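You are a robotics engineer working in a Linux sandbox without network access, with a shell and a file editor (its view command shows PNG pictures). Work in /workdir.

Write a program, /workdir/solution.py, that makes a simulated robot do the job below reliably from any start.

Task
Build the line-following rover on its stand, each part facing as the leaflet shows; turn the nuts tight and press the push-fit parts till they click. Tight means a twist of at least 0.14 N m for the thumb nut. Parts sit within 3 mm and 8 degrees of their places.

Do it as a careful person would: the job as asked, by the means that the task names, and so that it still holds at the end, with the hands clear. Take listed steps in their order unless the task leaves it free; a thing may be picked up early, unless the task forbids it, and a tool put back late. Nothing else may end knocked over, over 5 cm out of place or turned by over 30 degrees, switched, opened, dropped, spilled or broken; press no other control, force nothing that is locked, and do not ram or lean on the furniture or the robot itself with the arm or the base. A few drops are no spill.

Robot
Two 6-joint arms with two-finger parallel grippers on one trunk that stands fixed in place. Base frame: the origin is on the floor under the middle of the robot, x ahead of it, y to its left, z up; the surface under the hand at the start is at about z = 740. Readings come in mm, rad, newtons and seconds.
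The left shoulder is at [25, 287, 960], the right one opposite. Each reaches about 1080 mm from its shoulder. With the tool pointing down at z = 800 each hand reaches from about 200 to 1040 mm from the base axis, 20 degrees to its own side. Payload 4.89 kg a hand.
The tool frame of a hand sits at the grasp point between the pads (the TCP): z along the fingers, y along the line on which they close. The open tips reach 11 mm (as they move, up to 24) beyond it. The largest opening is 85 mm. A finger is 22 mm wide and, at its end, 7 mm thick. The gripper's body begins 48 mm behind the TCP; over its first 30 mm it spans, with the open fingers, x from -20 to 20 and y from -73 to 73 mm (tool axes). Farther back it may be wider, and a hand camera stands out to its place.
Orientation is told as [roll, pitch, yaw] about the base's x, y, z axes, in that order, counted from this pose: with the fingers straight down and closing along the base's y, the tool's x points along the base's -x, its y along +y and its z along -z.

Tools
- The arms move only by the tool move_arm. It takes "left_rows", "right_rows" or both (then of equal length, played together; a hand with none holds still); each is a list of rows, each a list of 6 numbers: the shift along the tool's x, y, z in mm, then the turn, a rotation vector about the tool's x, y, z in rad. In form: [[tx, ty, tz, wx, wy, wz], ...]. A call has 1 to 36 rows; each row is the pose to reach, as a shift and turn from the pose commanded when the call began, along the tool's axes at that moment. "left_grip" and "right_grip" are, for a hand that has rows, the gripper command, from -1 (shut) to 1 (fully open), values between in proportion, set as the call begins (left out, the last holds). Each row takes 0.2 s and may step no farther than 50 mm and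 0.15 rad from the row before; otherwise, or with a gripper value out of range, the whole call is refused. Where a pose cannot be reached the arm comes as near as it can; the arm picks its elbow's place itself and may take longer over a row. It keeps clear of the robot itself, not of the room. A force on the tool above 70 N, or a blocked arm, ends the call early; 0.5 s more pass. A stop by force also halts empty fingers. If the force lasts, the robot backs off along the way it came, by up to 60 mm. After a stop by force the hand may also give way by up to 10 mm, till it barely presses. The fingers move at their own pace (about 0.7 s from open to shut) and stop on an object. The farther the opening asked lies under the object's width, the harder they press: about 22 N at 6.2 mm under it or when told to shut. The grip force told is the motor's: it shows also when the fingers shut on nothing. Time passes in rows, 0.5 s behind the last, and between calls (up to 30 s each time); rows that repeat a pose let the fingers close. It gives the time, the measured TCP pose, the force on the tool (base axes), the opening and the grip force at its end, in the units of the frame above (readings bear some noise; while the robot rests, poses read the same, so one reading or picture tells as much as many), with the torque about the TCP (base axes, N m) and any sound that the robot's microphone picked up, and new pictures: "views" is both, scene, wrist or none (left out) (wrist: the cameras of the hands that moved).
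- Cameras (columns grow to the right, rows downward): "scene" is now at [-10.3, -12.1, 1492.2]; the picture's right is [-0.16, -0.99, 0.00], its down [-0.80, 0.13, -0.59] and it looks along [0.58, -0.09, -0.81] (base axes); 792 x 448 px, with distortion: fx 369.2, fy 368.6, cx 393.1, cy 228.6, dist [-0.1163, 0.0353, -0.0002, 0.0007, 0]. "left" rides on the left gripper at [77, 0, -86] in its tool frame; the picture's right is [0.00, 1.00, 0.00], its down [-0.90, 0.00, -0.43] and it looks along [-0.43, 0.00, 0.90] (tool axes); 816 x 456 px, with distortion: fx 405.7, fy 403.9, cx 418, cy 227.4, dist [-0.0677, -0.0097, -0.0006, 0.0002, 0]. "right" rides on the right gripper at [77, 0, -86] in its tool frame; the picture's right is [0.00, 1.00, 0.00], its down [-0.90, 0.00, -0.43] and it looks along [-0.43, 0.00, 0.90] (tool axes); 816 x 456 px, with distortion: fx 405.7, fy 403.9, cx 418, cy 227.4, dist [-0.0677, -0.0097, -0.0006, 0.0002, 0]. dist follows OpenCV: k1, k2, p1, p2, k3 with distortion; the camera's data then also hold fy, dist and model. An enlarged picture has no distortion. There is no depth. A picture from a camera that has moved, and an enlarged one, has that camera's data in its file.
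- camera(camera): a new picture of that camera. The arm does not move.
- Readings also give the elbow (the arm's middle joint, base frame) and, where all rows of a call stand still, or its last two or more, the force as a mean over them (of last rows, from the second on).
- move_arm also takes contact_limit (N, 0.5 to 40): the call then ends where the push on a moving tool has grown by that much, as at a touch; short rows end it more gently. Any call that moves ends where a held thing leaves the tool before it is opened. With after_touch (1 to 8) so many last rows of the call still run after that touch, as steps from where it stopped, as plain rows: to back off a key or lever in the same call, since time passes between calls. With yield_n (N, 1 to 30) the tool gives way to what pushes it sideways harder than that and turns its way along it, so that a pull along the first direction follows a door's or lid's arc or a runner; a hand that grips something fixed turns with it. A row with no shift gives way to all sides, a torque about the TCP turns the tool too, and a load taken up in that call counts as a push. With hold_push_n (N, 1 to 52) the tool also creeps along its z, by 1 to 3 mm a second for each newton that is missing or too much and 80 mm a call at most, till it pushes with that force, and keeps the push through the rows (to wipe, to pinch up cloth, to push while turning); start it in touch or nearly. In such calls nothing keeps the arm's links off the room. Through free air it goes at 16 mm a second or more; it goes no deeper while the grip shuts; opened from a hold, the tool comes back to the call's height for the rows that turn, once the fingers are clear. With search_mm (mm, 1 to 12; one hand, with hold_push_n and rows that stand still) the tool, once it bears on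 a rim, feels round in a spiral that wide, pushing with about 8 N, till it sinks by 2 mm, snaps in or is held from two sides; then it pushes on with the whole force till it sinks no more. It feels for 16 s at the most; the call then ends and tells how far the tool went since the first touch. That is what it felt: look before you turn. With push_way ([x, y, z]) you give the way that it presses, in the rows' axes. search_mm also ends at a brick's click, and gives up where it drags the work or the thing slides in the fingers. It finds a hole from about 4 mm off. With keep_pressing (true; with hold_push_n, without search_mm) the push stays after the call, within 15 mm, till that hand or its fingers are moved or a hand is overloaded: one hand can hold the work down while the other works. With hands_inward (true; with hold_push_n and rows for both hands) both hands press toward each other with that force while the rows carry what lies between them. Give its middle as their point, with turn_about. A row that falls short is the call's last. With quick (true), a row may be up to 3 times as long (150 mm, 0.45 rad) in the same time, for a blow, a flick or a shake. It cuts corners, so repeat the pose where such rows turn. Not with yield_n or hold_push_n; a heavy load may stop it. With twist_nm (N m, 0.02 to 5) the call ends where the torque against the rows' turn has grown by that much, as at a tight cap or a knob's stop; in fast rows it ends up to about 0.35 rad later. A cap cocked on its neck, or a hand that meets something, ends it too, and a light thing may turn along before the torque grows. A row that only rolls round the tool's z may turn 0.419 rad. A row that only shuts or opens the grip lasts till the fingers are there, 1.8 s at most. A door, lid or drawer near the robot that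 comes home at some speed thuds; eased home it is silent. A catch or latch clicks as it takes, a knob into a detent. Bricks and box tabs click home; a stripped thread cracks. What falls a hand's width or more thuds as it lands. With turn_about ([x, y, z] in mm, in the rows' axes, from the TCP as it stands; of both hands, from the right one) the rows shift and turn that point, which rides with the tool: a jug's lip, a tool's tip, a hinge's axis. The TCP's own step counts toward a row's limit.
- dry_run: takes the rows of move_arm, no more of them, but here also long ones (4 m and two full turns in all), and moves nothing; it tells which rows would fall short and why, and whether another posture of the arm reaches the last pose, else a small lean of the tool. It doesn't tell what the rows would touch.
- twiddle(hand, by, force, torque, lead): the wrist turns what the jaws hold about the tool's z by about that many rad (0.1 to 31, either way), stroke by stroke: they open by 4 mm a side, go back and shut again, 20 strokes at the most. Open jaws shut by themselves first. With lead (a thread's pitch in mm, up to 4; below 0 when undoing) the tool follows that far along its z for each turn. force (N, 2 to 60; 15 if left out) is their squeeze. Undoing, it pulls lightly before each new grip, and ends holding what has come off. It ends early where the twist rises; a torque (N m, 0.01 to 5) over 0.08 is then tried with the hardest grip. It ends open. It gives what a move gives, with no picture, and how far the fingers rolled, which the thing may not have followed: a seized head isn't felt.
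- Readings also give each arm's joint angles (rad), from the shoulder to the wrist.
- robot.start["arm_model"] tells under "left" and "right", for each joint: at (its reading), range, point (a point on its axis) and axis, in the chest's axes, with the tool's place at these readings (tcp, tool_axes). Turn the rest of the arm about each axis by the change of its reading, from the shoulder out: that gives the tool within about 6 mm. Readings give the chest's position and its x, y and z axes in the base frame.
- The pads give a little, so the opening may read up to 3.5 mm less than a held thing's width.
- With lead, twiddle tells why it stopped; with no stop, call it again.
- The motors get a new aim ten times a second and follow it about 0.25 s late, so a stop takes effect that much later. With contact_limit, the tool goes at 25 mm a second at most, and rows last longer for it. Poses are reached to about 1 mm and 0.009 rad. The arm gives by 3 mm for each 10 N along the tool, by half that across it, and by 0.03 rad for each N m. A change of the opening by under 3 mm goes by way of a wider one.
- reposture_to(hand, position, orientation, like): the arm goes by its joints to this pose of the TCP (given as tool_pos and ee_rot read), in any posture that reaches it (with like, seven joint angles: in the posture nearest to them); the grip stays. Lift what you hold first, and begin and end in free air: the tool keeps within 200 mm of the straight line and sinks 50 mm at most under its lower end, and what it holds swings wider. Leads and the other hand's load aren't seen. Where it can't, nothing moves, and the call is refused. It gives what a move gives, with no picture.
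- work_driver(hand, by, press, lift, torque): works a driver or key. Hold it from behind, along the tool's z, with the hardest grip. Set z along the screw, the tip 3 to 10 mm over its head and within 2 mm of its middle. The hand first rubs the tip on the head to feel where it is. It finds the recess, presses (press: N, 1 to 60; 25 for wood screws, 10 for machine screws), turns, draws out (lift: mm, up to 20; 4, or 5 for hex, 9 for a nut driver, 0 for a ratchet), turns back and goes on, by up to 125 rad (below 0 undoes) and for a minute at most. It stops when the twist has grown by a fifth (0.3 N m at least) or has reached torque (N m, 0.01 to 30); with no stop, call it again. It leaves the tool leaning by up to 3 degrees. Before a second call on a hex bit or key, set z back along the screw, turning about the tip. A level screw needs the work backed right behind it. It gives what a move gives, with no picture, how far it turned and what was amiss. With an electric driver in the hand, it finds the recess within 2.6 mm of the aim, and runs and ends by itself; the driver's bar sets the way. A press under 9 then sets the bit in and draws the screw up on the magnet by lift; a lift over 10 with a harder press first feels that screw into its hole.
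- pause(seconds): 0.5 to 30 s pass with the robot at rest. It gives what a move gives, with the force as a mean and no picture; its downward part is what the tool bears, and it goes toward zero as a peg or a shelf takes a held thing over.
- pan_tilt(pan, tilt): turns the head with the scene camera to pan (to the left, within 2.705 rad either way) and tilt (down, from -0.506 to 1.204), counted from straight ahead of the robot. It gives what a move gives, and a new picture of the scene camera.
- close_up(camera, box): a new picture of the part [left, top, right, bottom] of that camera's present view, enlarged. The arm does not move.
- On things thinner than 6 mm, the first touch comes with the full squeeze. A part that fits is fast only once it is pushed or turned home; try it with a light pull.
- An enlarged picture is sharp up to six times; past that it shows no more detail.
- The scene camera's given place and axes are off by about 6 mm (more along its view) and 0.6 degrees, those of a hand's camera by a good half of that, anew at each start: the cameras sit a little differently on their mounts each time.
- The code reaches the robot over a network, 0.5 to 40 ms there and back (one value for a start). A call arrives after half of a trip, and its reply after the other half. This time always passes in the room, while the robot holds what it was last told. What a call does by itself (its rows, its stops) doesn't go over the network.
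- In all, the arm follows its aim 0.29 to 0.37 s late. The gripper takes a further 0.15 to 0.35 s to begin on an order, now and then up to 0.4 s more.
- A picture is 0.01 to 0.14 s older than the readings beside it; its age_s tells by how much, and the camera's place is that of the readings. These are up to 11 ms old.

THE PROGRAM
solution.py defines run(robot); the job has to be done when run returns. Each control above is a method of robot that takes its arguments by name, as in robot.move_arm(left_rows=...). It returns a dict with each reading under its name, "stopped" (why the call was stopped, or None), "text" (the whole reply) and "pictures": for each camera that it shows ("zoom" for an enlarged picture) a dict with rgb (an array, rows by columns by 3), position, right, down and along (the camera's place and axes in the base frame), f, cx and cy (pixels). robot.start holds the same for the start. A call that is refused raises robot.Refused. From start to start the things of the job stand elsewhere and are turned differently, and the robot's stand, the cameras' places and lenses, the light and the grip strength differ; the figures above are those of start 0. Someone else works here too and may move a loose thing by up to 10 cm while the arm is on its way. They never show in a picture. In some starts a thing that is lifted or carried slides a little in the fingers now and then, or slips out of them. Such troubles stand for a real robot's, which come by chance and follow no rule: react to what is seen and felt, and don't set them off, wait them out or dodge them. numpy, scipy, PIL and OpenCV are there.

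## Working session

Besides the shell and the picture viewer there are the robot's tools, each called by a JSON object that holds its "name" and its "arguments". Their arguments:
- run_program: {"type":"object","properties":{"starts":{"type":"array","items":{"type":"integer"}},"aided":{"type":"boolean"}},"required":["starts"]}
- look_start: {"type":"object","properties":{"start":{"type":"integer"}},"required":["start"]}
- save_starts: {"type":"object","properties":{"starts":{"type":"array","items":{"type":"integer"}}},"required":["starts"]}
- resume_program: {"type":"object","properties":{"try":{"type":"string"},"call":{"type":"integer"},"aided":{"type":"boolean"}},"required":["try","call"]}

Start 0 reads:
time: 0.0
left_tool_pos: [538.5, 155.6, 1078.8]
left_ee_rot: [0.0, 0.0, 0.0]
left_wrist_force: [-0.9, 0.3, 0.4]
left_ft_torque: [0.02, -0.04, 0.03]
left_width: 85.0
left_gripper_force: 0.0
left_joint angles: [0.257, 0.101, 0.0, 1.628, 1.73, 1.571, 0.258]
left_elbow: [100.1, 401.3, 1383.9]
right_tool_pos: [557.4, -292.9, 1040.2]
right_ee_rot: [0.0, 0.0, 0.0]
right_wrist_force: [0.2, 0.0, 0.0]
right_ft_torque: [0.01, -0.02, -0.01]
right_width: 85.2
right_gripper_force: 0.1
right_joint angles: [-0.014, 0.04, 0.0, 1.794, 1.836, 1.571, -0.014]
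right_elbow: [78.0, -411.8, 1384.2]
chest position: [0.1, 0.1, 960.0]
chest axes: [[1.0, 0.0, 0.0], [0.0, 1.0, 0.0], [0.0, 0.0, 1.0]]
head pan, tilt: [-0.157, 0.941]
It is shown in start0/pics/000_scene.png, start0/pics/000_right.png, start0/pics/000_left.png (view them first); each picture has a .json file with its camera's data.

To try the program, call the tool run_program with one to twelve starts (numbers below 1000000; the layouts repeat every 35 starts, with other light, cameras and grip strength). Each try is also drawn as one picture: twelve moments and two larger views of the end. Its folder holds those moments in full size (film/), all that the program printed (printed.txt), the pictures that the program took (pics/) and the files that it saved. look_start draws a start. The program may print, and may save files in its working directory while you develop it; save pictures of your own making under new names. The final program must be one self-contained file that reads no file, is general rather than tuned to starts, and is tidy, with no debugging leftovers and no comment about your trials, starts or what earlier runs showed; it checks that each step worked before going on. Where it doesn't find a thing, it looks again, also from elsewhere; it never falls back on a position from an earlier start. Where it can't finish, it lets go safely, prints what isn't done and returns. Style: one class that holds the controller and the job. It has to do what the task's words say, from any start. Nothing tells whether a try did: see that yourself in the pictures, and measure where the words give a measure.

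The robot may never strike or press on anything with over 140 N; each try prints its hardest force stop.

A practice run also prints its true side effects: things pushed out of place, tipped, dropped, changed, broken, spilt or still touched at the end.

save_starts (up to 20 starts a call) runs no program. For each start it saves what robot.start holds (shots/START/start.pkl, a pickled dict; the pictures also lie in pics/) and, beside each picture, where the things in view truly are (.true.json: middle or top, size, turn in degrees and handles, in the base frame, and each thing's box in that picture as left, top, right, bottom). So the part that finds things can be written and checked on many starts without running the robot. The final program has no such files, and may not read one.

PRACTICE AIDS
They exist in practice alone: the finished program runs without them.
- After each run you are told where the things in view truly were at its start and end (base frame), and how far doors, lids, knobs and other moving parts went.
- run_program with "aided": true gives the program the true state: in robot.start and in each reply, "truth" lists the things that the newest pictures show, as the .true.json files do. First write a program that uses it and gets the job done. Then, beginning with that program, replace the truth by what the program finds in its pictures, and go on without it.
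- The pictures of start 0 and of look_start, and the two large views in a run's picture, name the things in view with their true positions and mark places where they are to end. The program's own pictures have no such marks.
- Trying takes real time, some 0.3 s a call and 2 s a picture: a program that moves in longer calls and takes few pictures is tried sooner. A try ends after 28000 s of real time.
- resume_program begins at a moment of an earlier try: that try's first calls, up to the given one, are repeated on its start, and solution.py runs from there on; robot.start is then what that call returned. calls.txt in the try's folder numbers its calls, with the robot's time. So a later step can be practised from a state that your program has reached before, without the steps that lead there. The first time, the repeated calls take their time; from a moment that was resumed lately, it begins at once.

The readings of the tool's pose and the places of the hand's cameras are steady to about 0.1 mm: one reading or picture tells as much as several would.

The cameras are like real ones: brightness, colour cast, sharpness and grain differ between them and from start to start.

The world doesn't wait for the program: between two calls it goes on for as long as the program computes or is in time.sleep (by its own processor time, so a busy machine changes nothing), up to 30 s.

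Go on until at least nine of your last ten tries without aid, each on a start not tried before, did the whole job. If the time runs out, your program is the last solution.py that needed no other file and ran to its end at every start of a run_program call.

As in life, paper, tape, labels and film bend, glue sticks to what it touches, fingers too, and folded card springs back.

```bash
cd /workdir; ls -laR . | head -50; cat start0/pics/*.json; nproc; free -g; python3 -c "import cv2, numpy, scipy; print(cv2.__version__, numpy.__version__, scipy.__version__)"
```

```text
.:
total 16
drwxr-xr-x  4 agent agent 4096 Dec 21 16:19 .
drwxr-xr-x 22 root  root  4096 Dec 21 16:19 ..
drwxr-xr-x  2 agent agent 4096 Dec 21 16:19 pics
drwxr-xr-x  3 agent agent 4096 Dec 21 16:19 start0

./pics:
total 8
drwxr-xr-x 2 agent agent 4096 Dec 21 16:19 .
drwxr-xr-x 4 agent agent 4096 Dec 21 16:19 ..

./start0:
total 12
drwxr-xr-x 3 agent agent 4096 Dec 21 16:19 .
drwxr-xr-x 4 agent agent 4096 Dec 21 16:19 ..
drwxr-xr-x 2 agent agent 4096 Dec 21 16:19 pics

./start0/pics:
total 1456
drwxr-xr-x 2 agent agent   4096 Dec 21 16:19 .
drwxr-xr-x 3 agent agent   4096 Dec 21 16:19 ..
-rw-r--r-- 1 agent agent    273 Jan  1  1970 000_left.json
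-rw-r--r-- 1 agent agent 500549 Jan  1  1970 000_left.png
-rw-r--r-- 1 agent agent    273 Jan  1  1970 000_right.json
-rw-r--r-- 1 agent agent 481501 Jan  1  1970 000_right.png
-rw-r--r-- 1 agent agent    275 Jan  1  1970 000_scene.json
-rw-r--r-- 1 agent agent 480878 Jan  1  1970 000_scene.png
{"position": [460.4, 155.6, 1164.5], "right": [-0.0019, 1.0, 0.0001], "down": [0.9027, 0.0016, 0.4301], "along": [0.4301, 0.0009, -0.9027], "f": 405.7, "cx": 418.0, "cy": 227.4, "fy": 403.9, "dist": [-0.0677, -0.0097, -0.0006, 0.0002, 0], "model": "radial", "age_s": 0.073}{"position": [479.7, -293.4, 1126.6], "right": [-0.002, 1.0, 0.0004], "down": [0.9028, 0.0016, 0.4299], "along": [0.4299, 0.0013, -0.9028], "f": 405.7, "cx": 418.0, "cy": 227.4, "fy": 403.9, "dist": [-0.0677, -0.0097, -0.0006, 0.0002, 0], "model": "radial", "age_s": 0.091}{"position": [-10.3, -12.1, 1492.2], "right": [-0.1569, -0.9876, 0.0], "down": [-0.7982, 0.1268, -0.589], "along": [0.5817, -0.0924, -0.8082], "f": 369.2, "cx": 393.1, "cy": 228.6, "fy": 368.6, "dist": [-0.1163, 0.0353, -0.0002, 0.0007, 0], "model": "radial", "age_s": 0.069}2
               total        used        free      shared  buff/cache   available
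Mem:               3           0           3           0           0           3
Swap:              0           0           0
4.12.0 2.3.5 1.16.1
```

View /workdir/start0/pics/000_scene.png

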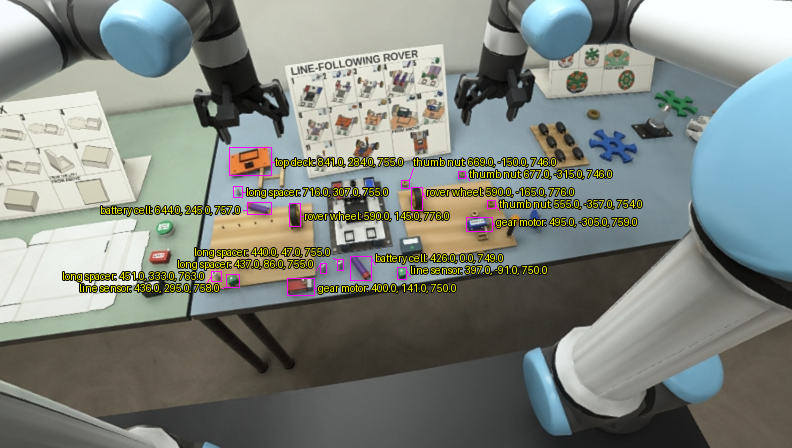

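View /workdir/start0/pics/000_right.png

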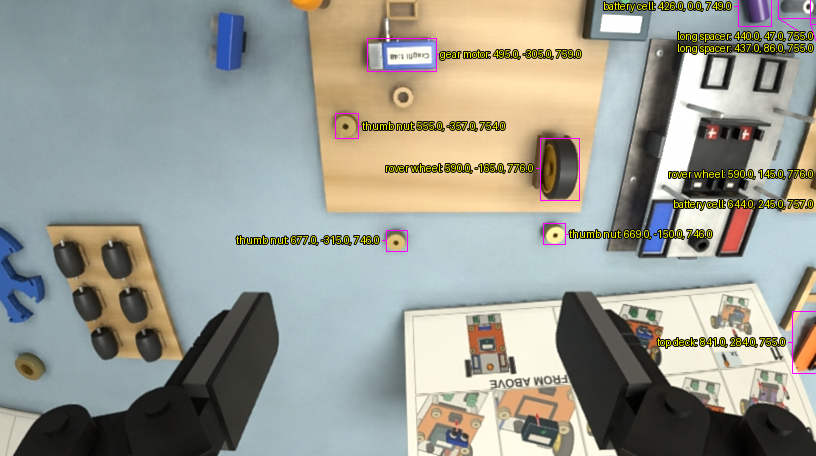

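View /workdir/start0/pics/000_left.png

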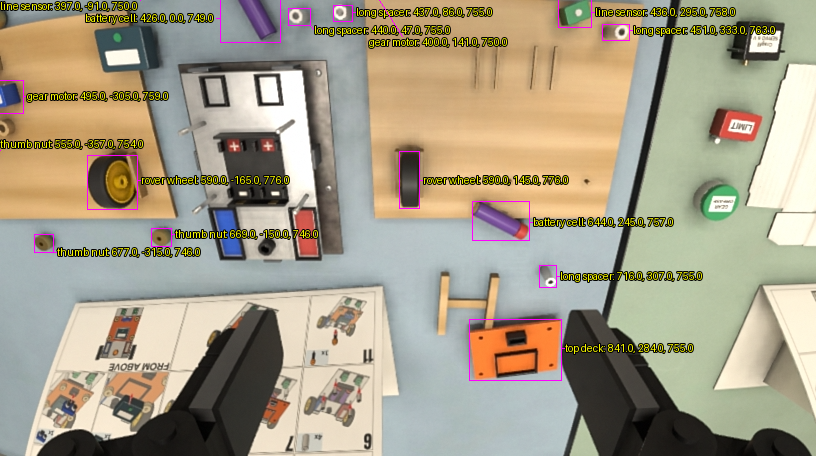

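{"name": "save_starts", "arguments": {"starts": [0,1,2,3,4,5,6,7,8,9,10,11,12,13,14,15,16,17,18,19]}}

```text
shots/0: start.pkl, pics/000_scene.true.json, pics/000_right.true.json, pics/000_left.true.json
shots/1: start.pkl, pics/000_scene.true.json, pics/000_right.true.json, pics/000_left.true.json
shots/2: start.pkl, pics/000_scene.true.json, pics/000_right.true.json, pics/000_left.true.json
shots/3: start.pkl, pics/000_scene.true.json, pics/000_right.true.json, pics/000_left.true.json
shots/4: start.pkl, pics/000_scene.true.json, pics/000_right.true.json, pics/000_left.true.json
shots/5: start.pkl, pics/000_scene.true.json, pics/000_right.true.json, pics/000_left.true.json
shots/6: start.pkl, pics/000_scene.true.json, pics/000_right.true.json, pics/000_left.true.json
shots/7: start.pkl, pics/000_scene.true.json, pics/000_right.true.json, pics/000_left.true.json
shots/8: start.pkl, pics/000_scene.true.json, pics/000_right.true.json, pics/000_left.true.json
shots/9: start.pkl, pics/000_scene.true.json, pics/000_right.true.json, pics/000_left.true.json
shots/10: start.pkl, pics/000_scene.true.json, pics/000_right.true.json, pics/000_left.true.json
shots/11: start.pkl, pics/000_scene.true.json, pics/000_right.true.json, pics/000_left.true.json
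shots/12: start.pkl, pics/000_scene.true.json, pics/000_right.true.json, pics/000_left.true.json
shots/13: start.pkl, pics/000_scene.true.json, pics/000_right.true.json, pics/000_left.true.json
shots/14: start.pkl, pics/000_scene.true.json, pics/000_right.true.json, pics/000_left.true.json
shots/15: start.pkl, pics/000_scene.true.json, pics/000_right.true.json, pics/000_left.true.json
shots/16: start.pkl, pics/000_scene.true.json, pics/000_right.true.json, pics/000_left.true.json
shots/17: start.pkl, pics/000_scene.true.json, pics/000_right.true.json, pics/000_left.true.json
shots/18: start.pkl, pics/000_scene.true.json, pics/000_right.true.json, pics/000_left.true.json
shots/19: start.pkl, pics/000_scene.true.json, pics/000_right.true.json, pics/000_left.true.json
```

{"name": "look_start", "arguments": {"start": 1}}

```text
time: 0.0
left_tool_pos: [613.6, 246.6, 1016.4]
left_ee_rot: [0.0, 0.0, 0.002]
left_wrist_force: [0.4, -0.1, -0.4]
left_ft_torque: [0.02, 0.01, -0.04]
left_width: 85.1
left_gripper_force: 0.1
left_joint angles: [0.072, 0.215, 0.0, 1.66, 1.873, 1.571, 0.072]
left_elbow: [147.2, 406.0, 1373.7]
right_tool_pos: [697.5, -331.2, 1034.5]
right_ee_rot: [0.0, 0.0, 0.0]
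right_wrist_force: [-0.2, 0.0, 0.0]
right_ft_torque: [-0.03, 0.02, 0.01]
right_width: 85.2
right_gripper_force: 0.1
right_joint angles: [-0.072, 0.351, 0.0, 1.431, 1.784, 1.571, -0.072]
right_elbow: [208.6, -421.7, 1361.9]
chest position: [0.0, -0.0, 960.0]
chest axes: [[1.0, 0.0004, 0.0], [-0.0004, 1.0, 0.0], [0.0, 0.0, 1.0]]
head pan, tilt: [0.002, 0.827]
pictures: runs/002_start1/pics/000_scene.png, runs/002_start1/pics/000_right.png, runs/002_start1/pics/000_left.png
```

```bash
cd /workdir; ls -R shots/0 runs; python3 -c "
import pickle,json
s=pickle.load(open('shots/0/start.pkl','rb'))
for k,v in s.items():
    if k=='pictures':
        for c,p in v.items(): print(c,{a:(b if a!='rgb' else b.shape) for a,b in p.items()})
    else: print(k,v)
for c in ['scene','left','right']:
  t=json.load(open(f'shots/0/pics/000_{c}.true.json'))
  print(c, type(t))
  if isinstance(t,dict):
    for k,v in t.items():
      if isinstance(v,list):
        for x in v: print(k,x)
      else: print(k,v)
  else:
    for x in t: print(x)
"
```

```text
runs:
002_start1

runs/002_start1:
pics

runs/002_start1/pics:
000_left.json
000_left.png
000_right.json
000_right.png
000_scene.json
000_scene.png

shots/0:
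pics
start.pkl

shots/0/pics:
000_left.json
000_left.png
000_left.true.json
000_right.json
000_right.png
000_right.true.json
000_scene.json
000_scene.png
000_scene.true.json
stopped None
text time: 0.0
left_tool_pos: [538.5, 155.6, 1078.8]
left_ee_rot: [0.0, 0.0, 0.0]
left_wrist_force: [-0.9, 0.3, 0.4]
left_ft_torque: [0.02, -0.04, 0.03]
left_width: 85.0
left_gripper_force: 0.0
left_joint angles: [0.257, 0.101, 0.0, 1.628, 1.73, 1.571, 0.258]
left_elbow: [100.1, 401.3, 1383.9]
right_tool_pos: [557.4, -292.9, 1040.2]
right_ee_rot: [0.0, 0.0, 0.0]
right_wrist_force: [0.2, 0.0, 0.0]
right_ft_torque: [0.01, -0.02, -0.01]
right_width: 85.2
right_gripper_force: 0.1
right_joint angles: [-0.014, 0.04, 0.0, 1.794, 1.836, 1.571, -0.014]
right_elbow: [78.0, -411.8, 1384.2]
chest position: [0.1, 0.1, 960.0]
chest axes: [[1.0, 0.0, 0.0], [0.0, 1.0, 0.0], [0.0, 0.0, 1.0]]
head pan, tilt: [-0.157, 0.941]
time 0.0
left_tool_pos [538.5, 155.6, 1078.8]
left_ee_rot [0.0, 0.0, 0.0]
left_wrist_force [-0.9, 0.3, 0.4]
left_ft_torque [0.02, -0.04, 0.03]
left_width 85.0
left_gripper_force 0.0
left_joint angles [0.257, 0.101, 0.0, 1.628, 1.73, 1.571, 0.258]
left_elbow [100.1, 401.3, 1383.9]
right_tool_pos [557.4, -292.9, 1040.2]
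right_ee_rot [0.0, 0.0, 0.0]
right_wrist_force [0.2, 0.0, 0.0]
right_ft_torque [0.01, -0.02, -0.01]
right_width 85.2
right_gripper_force 0.1
right_joint angles [-0.014, 0.04, 0.0, 1.794, 1.836, 1.571, -0.014]
right_elbow [78.0, -411.8, 1384.2]
chest position [0.1, 0.1, 960.0]
chest axes [[1.0, 0.0, 0.0], [0.0, 1.0, 0.0], [0.0, 0.0, 1.0]]
head pan, tilt [-0.157, 0.941]
scene {'position': array([ -10.3,  -12.1, 1492.2]), 'right': array([-0.1569, -0.9876,  0.    ]), 'down': array([-0.7982,  0.1268, -0.589 ]), 'along': array([ 0.5817, -0.0924, -0.8082]), 'f': 369.2, 'cx': 393.1, 'cy': 228.6, 'fy': 368.6, 'dist': array([-0.1163,  0.0353, -0.0002,  0.0007,  0.    ]), 'model': 'radial', 'age_s': 0.069, 'rgb': (448, 792, 3)}
right {'position': array([ 479.7, -293.4, 1126.6]), 'right': array([-2.e-03,  1.e+00,  4.e-04]), 'down': array([0.9028, 0.0016, 0.4299]), 'along': array([ 0.4299,  0.0013, -0.9028]), 'f': 405.7, 'cx': 418.0, 'cy': 227.4, 'fy': 403.9, 'dist': array([-0.0677, -0.0097, -0.0006,  0.0002,  0.    ]), 'model': 'radial', 'age_s': 0.091, 'rgb': (456, 816, 3)}
left {'position': array([ 460.4,  155.6, 1164.5]), 'right': array([-1.9e-03,  1.0e+00,  1.0e-04]), 'down': array([0.9027, 0.0016, 0.4301]), 'along': array([ 4.301e-01,  9.000e-04, -9.027e-01]), 'f': 405.7, 'cx': 418.0, 'cy': 227.4, 'fy': 403.9, 'dist': array([-0.0677, -0.0097, -0.0006,  0.0002,  0.    ]), 'model': 'radial', 'age_s': 0.073, 'rgb': (456, 816, 3)}
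arm_model {'left': {'at': [0.25726, 0.1014, 0.0, 1.62822, 1.7298, 1.57062, 0.25761], 'range': [[-2.96706, 2.96706], [-1.65806, 1.95477], [0.0, 0.0], [0.03491, 2.86234], [-1.15192, 4.76475], [-2.96706, 2.96706], [-3.05433, 3.05433]], 'point': [[60.0, 420.0, 0.0], [24.9, 286.5, 0.0], [24.9, 286.5, 0.0], [99.8, 402.3, 422.8], [474.1, 303.8, 360.8], [441.8, 181.0, 360.8], [538.5, 155.5, 260.8]], 'axis': [[0.0, 0.0, -1.0], [0.2545, 0.9671, 0.0], [0.0, 0.0, 0.0], [0.2545, 0.9671, 0.0], [-0.2545, -0.9671, 0.0], [0.9671, -0.2545, 0.0002], [-0.0001, 0.0003, 1.0]], 'slides': [False, False, False, False, False, False, False], 'tcp': [538.5, 155.5, 118.8], 'tool_axes': [[-1.0, -0.0002, -0.0001], [-0.0002, 1.0, -0.0003], [0.0001, -0.0003, -1.0]]}, 'right': {'at': [-0.01361, 0.04049, 0.0, 1.79472, 1.83521, 1.5708, -0.01361], 'range': [[-2.96706, 2.96706], [-1.65806, 1.95477], [0.0, 0.0], [0.03491, 2.86234], [-1.15192, 4.76475], [-2.96706, 2.96706], [-3.05433, 3.05433]], 'point': [[60.0, -420.0, 0.0], [61.9, -282.0, 0.0], [61.9, -282.0, 0.0], [77.3, -413.2, 424.7], [455.6, -418.4, 322.2], [457.4, -291.4, 322.2], [557.4, -292.8, 222.2]], 'axis': [[0.0, 0.0, 1.0], [0.0137, 0.9999, 0.0], [0.0, 0.0, 0.0], [0.0137, 0.9999, 0.0], [-0.0137, -0.9999, 0.0], [-0.9999, 0.0137, -0.0001], [0.0001, 0.0, -1.0]], 'slides': [False, False, False, False, False, False, False], 'tcp': [557.4, -292.8, 80.2], 'tool_axes': [[-1.0, 0.0, -0.0001], [0.0, 1.0, 0.0], [0.0001, 0.0, -1.0]]}}
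scene <class 'dict'>
time_s 0.0
things {'name': 'long spacer', 'centre': [440.0, 47.0, 755.0], 'size': [12.0, 12.0, 30.0], 'yaw': -31.0, 'tilt': 0, 'foot_top_z': [740.0, 770.0], 'box': [337, 259, 343, 270]}
things {'name': 'long spacer', 'centre': [716.0, 307.0, 755.0], 'size': [12.0, 12.0, 30.0], 'yaw': 11.0, 'tilt': 0, 'foot_top_z': [740.0, 770.0], 'box': [233, 186, 242, 197]}
things {'name': 'long spacer', 'centre': [451.0, 333.0, 763.0], 'size': [12.0, 12.0, 30.0], 'yaw': 57.0, 'tilt': 0, 'foot_top_z': [748.0, 778.0], 'box': [211, 271, 221, 281]}
things {'name': 'long spacer', 'centre': [437.0, 86.0, 755.0], 'size': [12.0, 12.0, 30.0], 'yaw': 141.0, 'tilt': 0, 'foot_top_z': [740.0, 770.0], 'box': [320, 263, 326, 273]}
things {'name': 'top deck', 'centre': [841.0, 284.0, 755.0], 'size': [116.0, 100.0, 16.0], 'yaw': -81.0, 'tilt': 8, 'foot_top_z': [740.0, 770.0], 'box': [229, 147, 271, 175]}
things {'name': 'gear motor', 'centre': [400.0, 141.0, 750.0], 'size': [21.0, 55.0, 22.0], 'yaw': -52.0, 'tilt': 90, 'foot_top_z': [740.0, 761.0], 'box': [287, 278, 314, 295]}
things {'name': 'rover wheel', 'centre': [590.0, 145.0, 776.0], 'size': [55.0, 55.0, 20.0], 'yaw': -174.0, 'tilt': 90, 'foot_top_z': [748.0, 803.0], 'box': [289, 203, 300, 226]}
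things {'name': 'line sensor', 'centre': [436.0, 295.0, 758.0], 'size': [15.0, 21.0, 20.0], 'yaw': -158.0, 'tilt': 0, 'foot_top_z': [748.0, 768.0], 'box': [226, 274, 239, 287]}
things {'name': 'gear motor', 'centre': [495.0, -305.0, 759.0], 'size': [21.0, 55.0, 22.0], 'yaw': -179.0, 'tilt': 1, 'foot_top_z': [748.0, 770.0], 'box': [466, 217, 492, 231]}
things {'name': 'rover wheel', 'centre': [590.0, -165.0, 776.0], 'size': [55.0, 55.0, 20.0], 'yaw': -175.0, 'tilt': 90, 'foot_top_z': [748.0, 803.0], 'box': [411, 187, 422, 210]}
things {'name': 'line sensor', 'centre': [397.0, -91.0, 750.0], 'size': [15.0, 21.0, 20.0], 'yaw': -79.0, 'tilt': 0, 'foot_top_z': [740.0, 760.0], 'box': [397, 267, 406, 279]}
things {'name': 'battery cell', 'centre': [644.0, 245.0, 757.0], 'size': [18.0, 64.0, 18.0], 'yaw': 152.0, 'tilt': 0, 'foot_top_z': [748.0, 766.0], 'box': [247, 202, 271, 214]}
things {'name': 'battery cell', 'centre': [426.0, 0.0, 749.0], 'size': [18.0, 64.0, 18.0], 'yaw': -65.0, 'tilt': 0, 'foot_top_z': [740.0, 758.0], 'box': [350, 256, 371, 280]}
things {'name': 'thumb nut', 'centre': [669.0, -150.0, 746.0], 'size': [21.0, 21.0, 13.0], 'yaw': -95.0, 'tilt': 0, 'foot_top_z': [740.0, 753.0], 'box': [401, 180, 409, 188]}
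things {'name': 'thumb nut', 'centre': [555.0, -357.0, 754.0], 'size': [21.0, 21.0, 13.0], 'yaw': 36.0, 'tilt': 0, 'foot_top_z': [748.0, 761.0], 'box': [487, 200, 495, 208]}
things {'name': 'thumb nut', 'centre': [677.0, -315.0, 746.0], 'size': [21.0, 21.0, 13.0], 'yaw': -126.0, 'tilt': 0, 'foot_top_z': [740.0, 753.0], 'box': [458, 171, 465, 178]}
left <class 'dict'>
time_s 0.0
things {'name': 'long spacer', 'centre': [440.0, 47.0, 755.0], 'size': [12.0, 12.0, 30.0], 'yaw': -31.0, 'tilt': 0, 'foot_top_z': [740.0, 770.0], 'box': [288, 8, 310, 25]}
things {'name': 'long spacer', 'centre': [716.0, 307.0, 755.0], 'size': [12.0, 12.0, 30.0], 'yaw': 11.0, 'tilt': 0, 'foot_top_z': [740.0, 770.0], 'box': [539, 265, 556, 287]}
things {'name': 'long spacer', 'centre': [451.0, 333.0, 763.0], 'size': [12.0, 12.0, 30.0], 'yaw': 57.0, 'tilt': 0, 'foot_top_z': [748.0, 778.0], 'box': [602, 24, 629, 40]}
things {'name': 'long spacer', 'centre': [437.0, 86.0, 755.0], 'size': [12.0, 12.0, 30.0], 'yaw': 141.0, 'tilt': 0, 'foot_top_z': [740.0, 770.0], 'box': [333, 5, 352, 21]}
things {'name': 'top deck', 'centre': [841.0, 284.0, 755.0], 'size': [116.0, 100.0, 16.0], 'yaw': -81.0, 'tilt': 8, 'foot_top_z': [740.0, 770.0], 'box': [469, 319, 561, 380]}
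things {'name': 'gear motor', 'centre': [400.0, 141.0, 750.0], 'size': [21.0, 55.0, 22.0], 'yaw': -52.0, 'tilt': 90, 'foot_top_z': [740.0, 761.0], 'box': [369, -51, 436, -16]}
things {'name': 'rover wheel', 'centre': [590.0, 145.0, 776.0], 'size': [55.0, 55.0, 20.0], 'yaw': -174.0, 'tilt': 90, 'foot_top_z': [748.0, 803.0], 'box': [399, 151, 419, 208]}
things {'name': 'line sensor', 'centre': [436.0, 295.0, 758.0], 'size': [15.0, 21.0, 20.0], 'yaw': -158.0, 'tilt': 0, 'foot_top_z': [748.0, 768.0], 'box': [558, -1, 591, 27]}
things {'name': 'gear motor', 'centre': [495.0, -305.0, 759.0], 'size': [21.0, 55.0, 22.0], 'yaw': -179.0, 'tilt': 1, 'foot_top_z': [748.0, 770.0], 'box': [-27, 80, 23, 113]}
things {'name': 'rover wheel', 'centre': [590.0, -165.0, 776.0], 'size': [55.0, 55.0, 20.0], 'yaw': -175.0, 'tilt': 90, 'foot_top_z': [748.0, 803.0], 'box': [87, 155, 137, 209]}
things {'name': 'line sensor', 'centre': [397.0, -91.0, 750.0], 'size': [15.0, 21.0, 20.0], 'yaw': -79.0, 'tilt': 0, 'foot_top_z': [740.0, 760.0], 'box': [132, -41, 170, -8]}
things {'name': 'battery cell', 'centre': [644.0, 245.0, 757.0], 'size': [18.0, 64.0, 18.0], 'yaw': 152.0, 'tilt': 0, 'foot_top_z': [748.0, 766.0], 'box': [472, 201, 529, 240]}
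things {'name': 'battery cell', 'centre': [426.0, 0.0, 749.0], 'size': [18.0, 64.0, 18.0], 'yaw': -65.0, 'tilt': 0, 'foot_top_z': [740.0, 758.0], 'box': [220, -37, 280, 42]}
things {'name': 'thumb nut', 'centre': [669.0, -150.0, 746.0], 'size': [21.0, 21.0, 13.0], 'yaw': -95.0, 'tilt': 0, 'foot_top_z': [740.0, 753.0], 'box': [151, 228, 171, 246]}
things {'name': 'thumb nut', 'centre': [555.0, -357.0, 754.0], 'size': [21.0, 21.0, 13.0], 'yaw': 36.0, 'tilt': 0, 'foot_top_z': [748.0, 761.0], 'box': [-31, 142, -12, 162]}
things {'name': 'thumb nut', 'centre': [677.0, -315.0, 746.0], 'size': [21.0, 21.0, 13.0], 'yaw': -126.0, 'tilt': 0, 'foot_top_z': [740.0, 753.0], 'box': [34, 234, 53, 252]}
right <class 'dict'>
time_s 0.0
things {'name': 'long spacer', 'centre': [440.0, 47.0, 755.0], 'size': [12.0, 12.0, 30.0], 'yaw': -31.0, 'tilt': 0, 'foot_top_z': [740.0, 770.0], 'box': [778, -6, 816, 18]}
things {'name': 'long spacer', 'centre': [716.0, 307.0, 755.0], 'size': [12.0, 12.0, 30.0], 'yaw': 11.0, 'tilt': 0, 'foot_top_z': [740.0, 770.0]}
things {'name': 'long spacer', 'centre': [451.0, 333.0, 763.0], 'size': [12.0, 12.0, 30.0], 'yaw': 57.0, 'tilt': 0, 'foot_top_z': [748.0, 778.0]}
things {'name': 'long spacer', 'centre': [437.0, 86.0, 755.0], 'size': [12.0, 12.0, 30.0], 'yaw': 141.0, 'tilt': 0, 'foot_top_z': [740.0, 770.0], 'box': [810, -3, 845, 24]}
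things {'name': 'top deck', 'centre': [841.0, 284.0, 755.0], 'size': [116.0, 100.0, 16.0], 'yaw': -81.0, 'tilt': 8, 'foot_top_z': [740.0, 770.0], 'box': [792, 311, 866, 373]}
things {'name': 'gear motor', 'centre': [400.0, 141.0, 750.0], 'size': [21.0, 55.0, 22.0], 'yaw': -52.0, 'tilt': 90, 'foot_top_z': [740.0, 761.0]}
things {'name': 'rover wheel', 'centre': [590.0, 145.0, 776.0], 'size': [55.0, 55.0, 20.0], 'yaw': -174.0, 'tilt': 90, 'foot_top_z': [748.0, 803.0], 'box': [822, 145, 869, 202]}
things {'name': 'line sensor', 'centre': [436.0, 295.0, 758.0], 'size': [15.0, 21.0, 20.0], 'yaw': -158.0, 'tilt': 0, 'foot_top_z': [748.0, 768.0]}
things {'name': 'gear motor', 'centre': [495.0, -305.0, 759.0], 'size': [21.0, 55.0, 22.0], 'yaw': -179.0, 'tilt': 1, 'foot_top_z': [748.0, 770.0], 'box': [367, 38, 436, 71]}
things {'name': 'rover wheel', 'centre': [590.0, -165.0, 776.0], 'size': [55.0, 55.0, 20.0], 'yaw': -175.0, 'tilt': 90, 'foot_top_z': [748.0, 803.0], 'box': [540, 138, 579, 200]}
things {'name': 'line sensor', 'centre': [397.0, -91.0, 750.0], 'size': [15.0, 21.0, 20.0], 'yaw': -79.0, 'tilt': 0, 'foot_top_z': [740.0, 760.0]}
things {'name': 'battery cell', 'centre': [644.0, 245.0, 757.0], 'size': [18.0, 64.0, 18.0], 'yaw': 152.0, 'tilt': 0, 'foot_top_z': [748.0, 766.0], 'box': [859, 196, 869, 218]}
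things {'name': 'battery cell', 'centre': [426.0, 0.0, 749.0], 'size': [18.0, 64.0, 18.0], 'yaw': -65.0, 'tilt': 0, 'foot_top_z': [740.0, 758.0], 'box': [738, -33, 771, 26]}
things {'name': 'thumb nut', 'centre': [669.0, -150.0, 746.0], 'size': [21.0, 21.0, 13.0], 'yaw': -95.0, 'tilt': 0, 'foot_top_z': [740.0, 753.0], 'box': [543, 223, 565, 244]}
things {'name': 'thumb nut', 'centre': [555.0, -357.0, 754.0], 'size': [21.0, 21.0, 13.0], 'yaw': 36.0, 'tilt': 0, 'foot_top_z': [748.0, 761.0], 'box': [335, 113, 358, 138]}
things {'name': 'thumb nut', 'centre': [677.0, -315.0, 746.0], 'size': [21.0, 21.0, 13.0], 'yaw': -126.0, 'tilt': 0, 'foot_top_z': [740.0, 753.0], 'box': [386, 230, 407, 251]}
```

View /workdir/runs/002_start1/pics/000_scene.png

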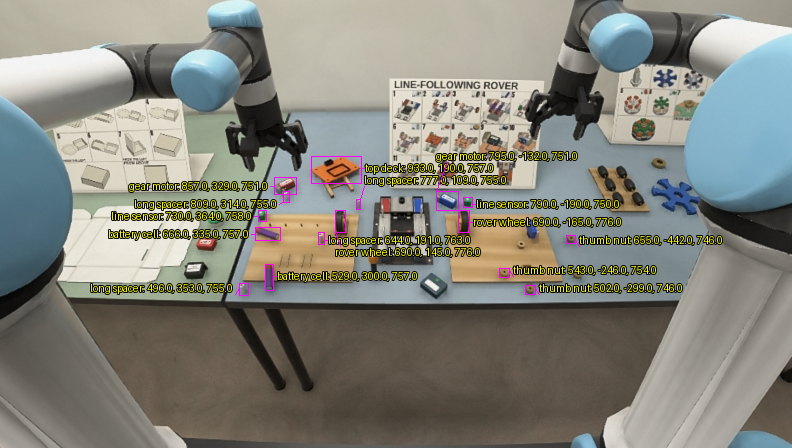

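```bash
cd /workdir; cat > solution.py <<'EOF'
import numpy as np
from PIL import Image
def run(robot):
    def cu(cam, box, name):
        r = robot.close_up(camera=cam, box=box)
        p = r['pictures']['zoom']
        print(name, {k:(v if k!='rgb' else v.shape) for k,v in p.items()})
        print(r['text'])
        print(list(r.keys()))
    cu('scene',[385,70,550,195],'leaf')
    cu('scene',[385,80,470,130],'leaf')
    cu('scene',[465,80,550,130],'leaf')
    cu('scene',[385,115,470,165],'leaf')
    cu('scene',[465,115,550,165],'leaf')
    cu('scene',[385,145,470,195],'leaf')
    cu('scene',[465,145,550,195],'leaf')
    cu('scene',[350,185,460,275],'stand')
    cu('scene',[230,140,400,300],'l')
    cu('scene',[410,180,590,305],'r')
EOF
```

```text
(no output)
```

{"name": "run_program", "arguments": {"starts": [1]}}

```text
start 1: the program ran to its end; ended at 1 s after 10 calls; force stops 0; side effects: none; picture: runs/003_start1/film.png
truly, at the start (base frame, mm): long spacer middle [809.0, 314.0, 755.0], turned 93.0 degrees; long spacer middle [644.0, 191.0, 763.0], turned -118.0 degrees; long spacer middle [777.0, 109.0, 755.0], turned -159.0 degrees; long spacer middle [496.0, 353.0, 755.0], turned 89.0 degrees; top deck middle [933.0, 190.0, 757.0], turned 129.0 degrees; gear motor middle [857.0, 329.0, 751.0], turned 39.0 degrees; rover wheel middle [690.0, 145.0, 776.0], turned -177.0 degrees; line sensor middle [730.0, 364.0, 758.0], turned -85.0 degrees; gear motor middle [795.0, -132.0, 751.0], turned -37.0 degrees; rover wheel middle [690.0, -165.0, 776.0], turned -174.0 degrees; line sensor middle [790.0, -190.0, 750.0], turned -10.0 degrees; battery cell middle [666.0, 335.0, 757.0], turned 156.0 degrees; battery cell middle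 [529.0, 300.0, 757.0], turned 103.0 degrees; thumb nut middle [502.0, -299.0, 746.0], turned 64.0 degrees; thumb nut middle [543.0, -246.0, 754.0], turned -30.0 degrees; thumb nut middle [655.0, -442.0, 746.0], turned 54.0 degrees
truly, at the end (base frame, mm): long spacer middle [809.0, 314.0, 755.0], turned 93.0 degrees; long spacer middle [644.0, 191.0, 763.0], turned -118.0 degrees; long spacer middle [777.0, 109.0, 755.0], turned -159.0 degrees; long spacer middle [496.0, 353.0, 755.0], turned 89.0 degrees; top deck middle [933.0, 190.0, 757.0], turned 129.0 degrees; gear motor middle [857.0, 329.0, 751.0], turned 39.0 degrees; rover wheel middle [690.0, 145.0, 776.0], turned -177.0 degrees; line sensor middle [730.0, 364.0, 758.0], turned -85.0 degrees; gear motor middle [795.0, -132.0, 751.0], turned -37.0 degrees; rover wheel middle [690.0, -165.0, 776.0], turned -174.0 degrees; line sensor middle [790.0, -190.0, 750.0], turned -10.0 degrees; battery cell middle [666.0, 335.0, 757.0], turned 156.0 degrees; battery cell middle [529.0, 300.0, 757.0], turned 103.0 degrees; thumb nut middle [502.0, -299.0, 746.0], turned 64.0 degrees; thumb nut middle [543.0, -246.0, 754.0], turned -30.0 degrees; thumb nut middle [655.0, -442.0, 746.0], turned 54.0 degrees
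['stopped', 'text', '8.70 times; it has an f, cx and cy of its own', 'pictures']
leaf {'position': array([-2.7000e+00,  2.0000e-01,  1.5014e+03]), 'right': array([ 0.0022, -1.    ,  0.    ]), 'down': array([-0.7356, -0.0016, -0.6774]), 'along': array([ 0.6774,  0.0015, -0.7356]), 'f': 3324.9, 'cx': -593.1, 'cy': 990.5, 'age_s': 0.031, 'rgb': (447, 792, 3)}
8.47 times; it has an f, cx and cy of its own
['stopped', 'text', '8.47 times; it has an f, cx and cy of its own', 'pictures']
leaf {'position': array([-2.7000e+00,  2.0000e-01,  1.5014e+03]), 'right': array([ 0.0022, -1.    ,  0.    ]), 'down': array([-0.7356, -0.0016, -0.6774]), 'along': array([ 0.6774,  0.0015, -0.7356]), 'f': 3449.8, 'cx': 90.8, 'cy': 743.0, 'age_s': 0.038, 'rgb': (447, 792, 3)}
8.79 times; it has an f, cx and cy of its own
['stopped', 'text', '8.79 times; it has an f, cx and cy of its own', 'pictures']
leaf {'position': array([-2.7000e+00,  2.0000e-01,  1.5014e+03]), 'right': array([ 0.0022, -1.    ,  0.    ]), 'down': array([-0.7356, -0.0016, -0.6774]), 'along': array([ 0.6774,  0.0015, -0.7356]), 'f': 3383.2, 'cx': -606.6, 'cy': 738.0, 'age_s': 0.031, 'rgb': (447, 792, 3)}
8.62 times; it has an f, cx and cy of its own
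['stopped', 'text', '8.62 times; it has an f, cx and cy of its own', 'pictures']
stand {'position': array([-2.7000e+00,  2.0000e-01,  1.5014e+03]), 'right': array([ 0.0022, -1.    ,  0.    ]), 'down': array([-0.7356, -0.0016, -0.6774]), 'along': array([ 0.6774,  0.0015, -0.7356]), 'f': 1938.1, 'cx': 336.6, 'cy': 216.5, 'age_s': 0.048, 'rgb': (447, 792, 3)}
4.94 times; it has an f, cx and cy of its own
['stopped', 'text', '4.94 times; it has an f, cx and cy of its own', 'pictures']
l {'position': array([-2.7000e+00,  2.0000e-01,  1.5014e+03]), 'right': array([ 0.0022, -1.    ,  0.    ]), 'down': array([-0.7356, -0.0016, -0.6774]), 'along': array([ 0.6774,  0.0015, -0.7356]), 'f': 1067.8, 'cx': 614.3, 'cy': 247.7, 'age_s': 0.045, 'rgb': (447, 792, 3)}
2.72 times; it has an f, cx and cy of its own
['stopped', 'text', '2.72 times; it has an f, cx and cy of its own', 'pictures']
r {'position': array([-2.7000e+00,  2.0000e-01,  1.5014e+03]), 'right': array([ 0.0022, -1.    ,  0.    ]), 'down': array([-0.7356, -0.0016, -0.6774]), 'along': array([ 0.6774,  0.0015, -0.7356]), 'f': 1358.1, 'cx': 14.9, 'cy': 173.4, 'age_s': 0.038, 'rgb': (447, 792, 3)}
3.46 times; it has an f, cx and cy of its own
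['stopped', 'text', '3.46 times; it has an f, cx and cy of its own', 'pictures']
```

```bash
cd /workdir; ls -R runs/003_start1; cat runs/003_start1/calls.txt
```

```text
runs/003_start1:
calls.txt
film
film.png
pics
printed.txt
solution.py

runs/003_start1/film:
00_0s.png
01_0s.png
02_0s.png
03_0s.png
04_0s.png
05_0s.png
06_1s.png
07_1s.png
08_1s.png
09_1s.png
10_1s.png
11_1s.png

runs/003_start1/pics:
000_left.json
000_left.png
000_right.json
000_right.png
000_scene.json
000_scene.png
001_zoom.json
001_zoom.png
002_zoom.json
002_zoom.png
003_zoom.json
003_zoom.png
004_zoom.json
004_zoom.png
005_zoom.json
005_zoom.png
006_zoom.json
006_zoom.png
007_zoom.json
007_zoom.png
008_zoom.json
008_zoom.png
009_zoom.json
009_zoom.png
010_zoom.json
010_zoom.png
1 0.1 s close_up
2 0.2 s close_up
3 0.2 s close_up
4 0.3 s close_up
5 0.3 s close_up
6 0.4 s close_up
7 0.4 s close_up
8 0.5 s close_up
9 0.5 s close_up
10 0.6 s close_up
```

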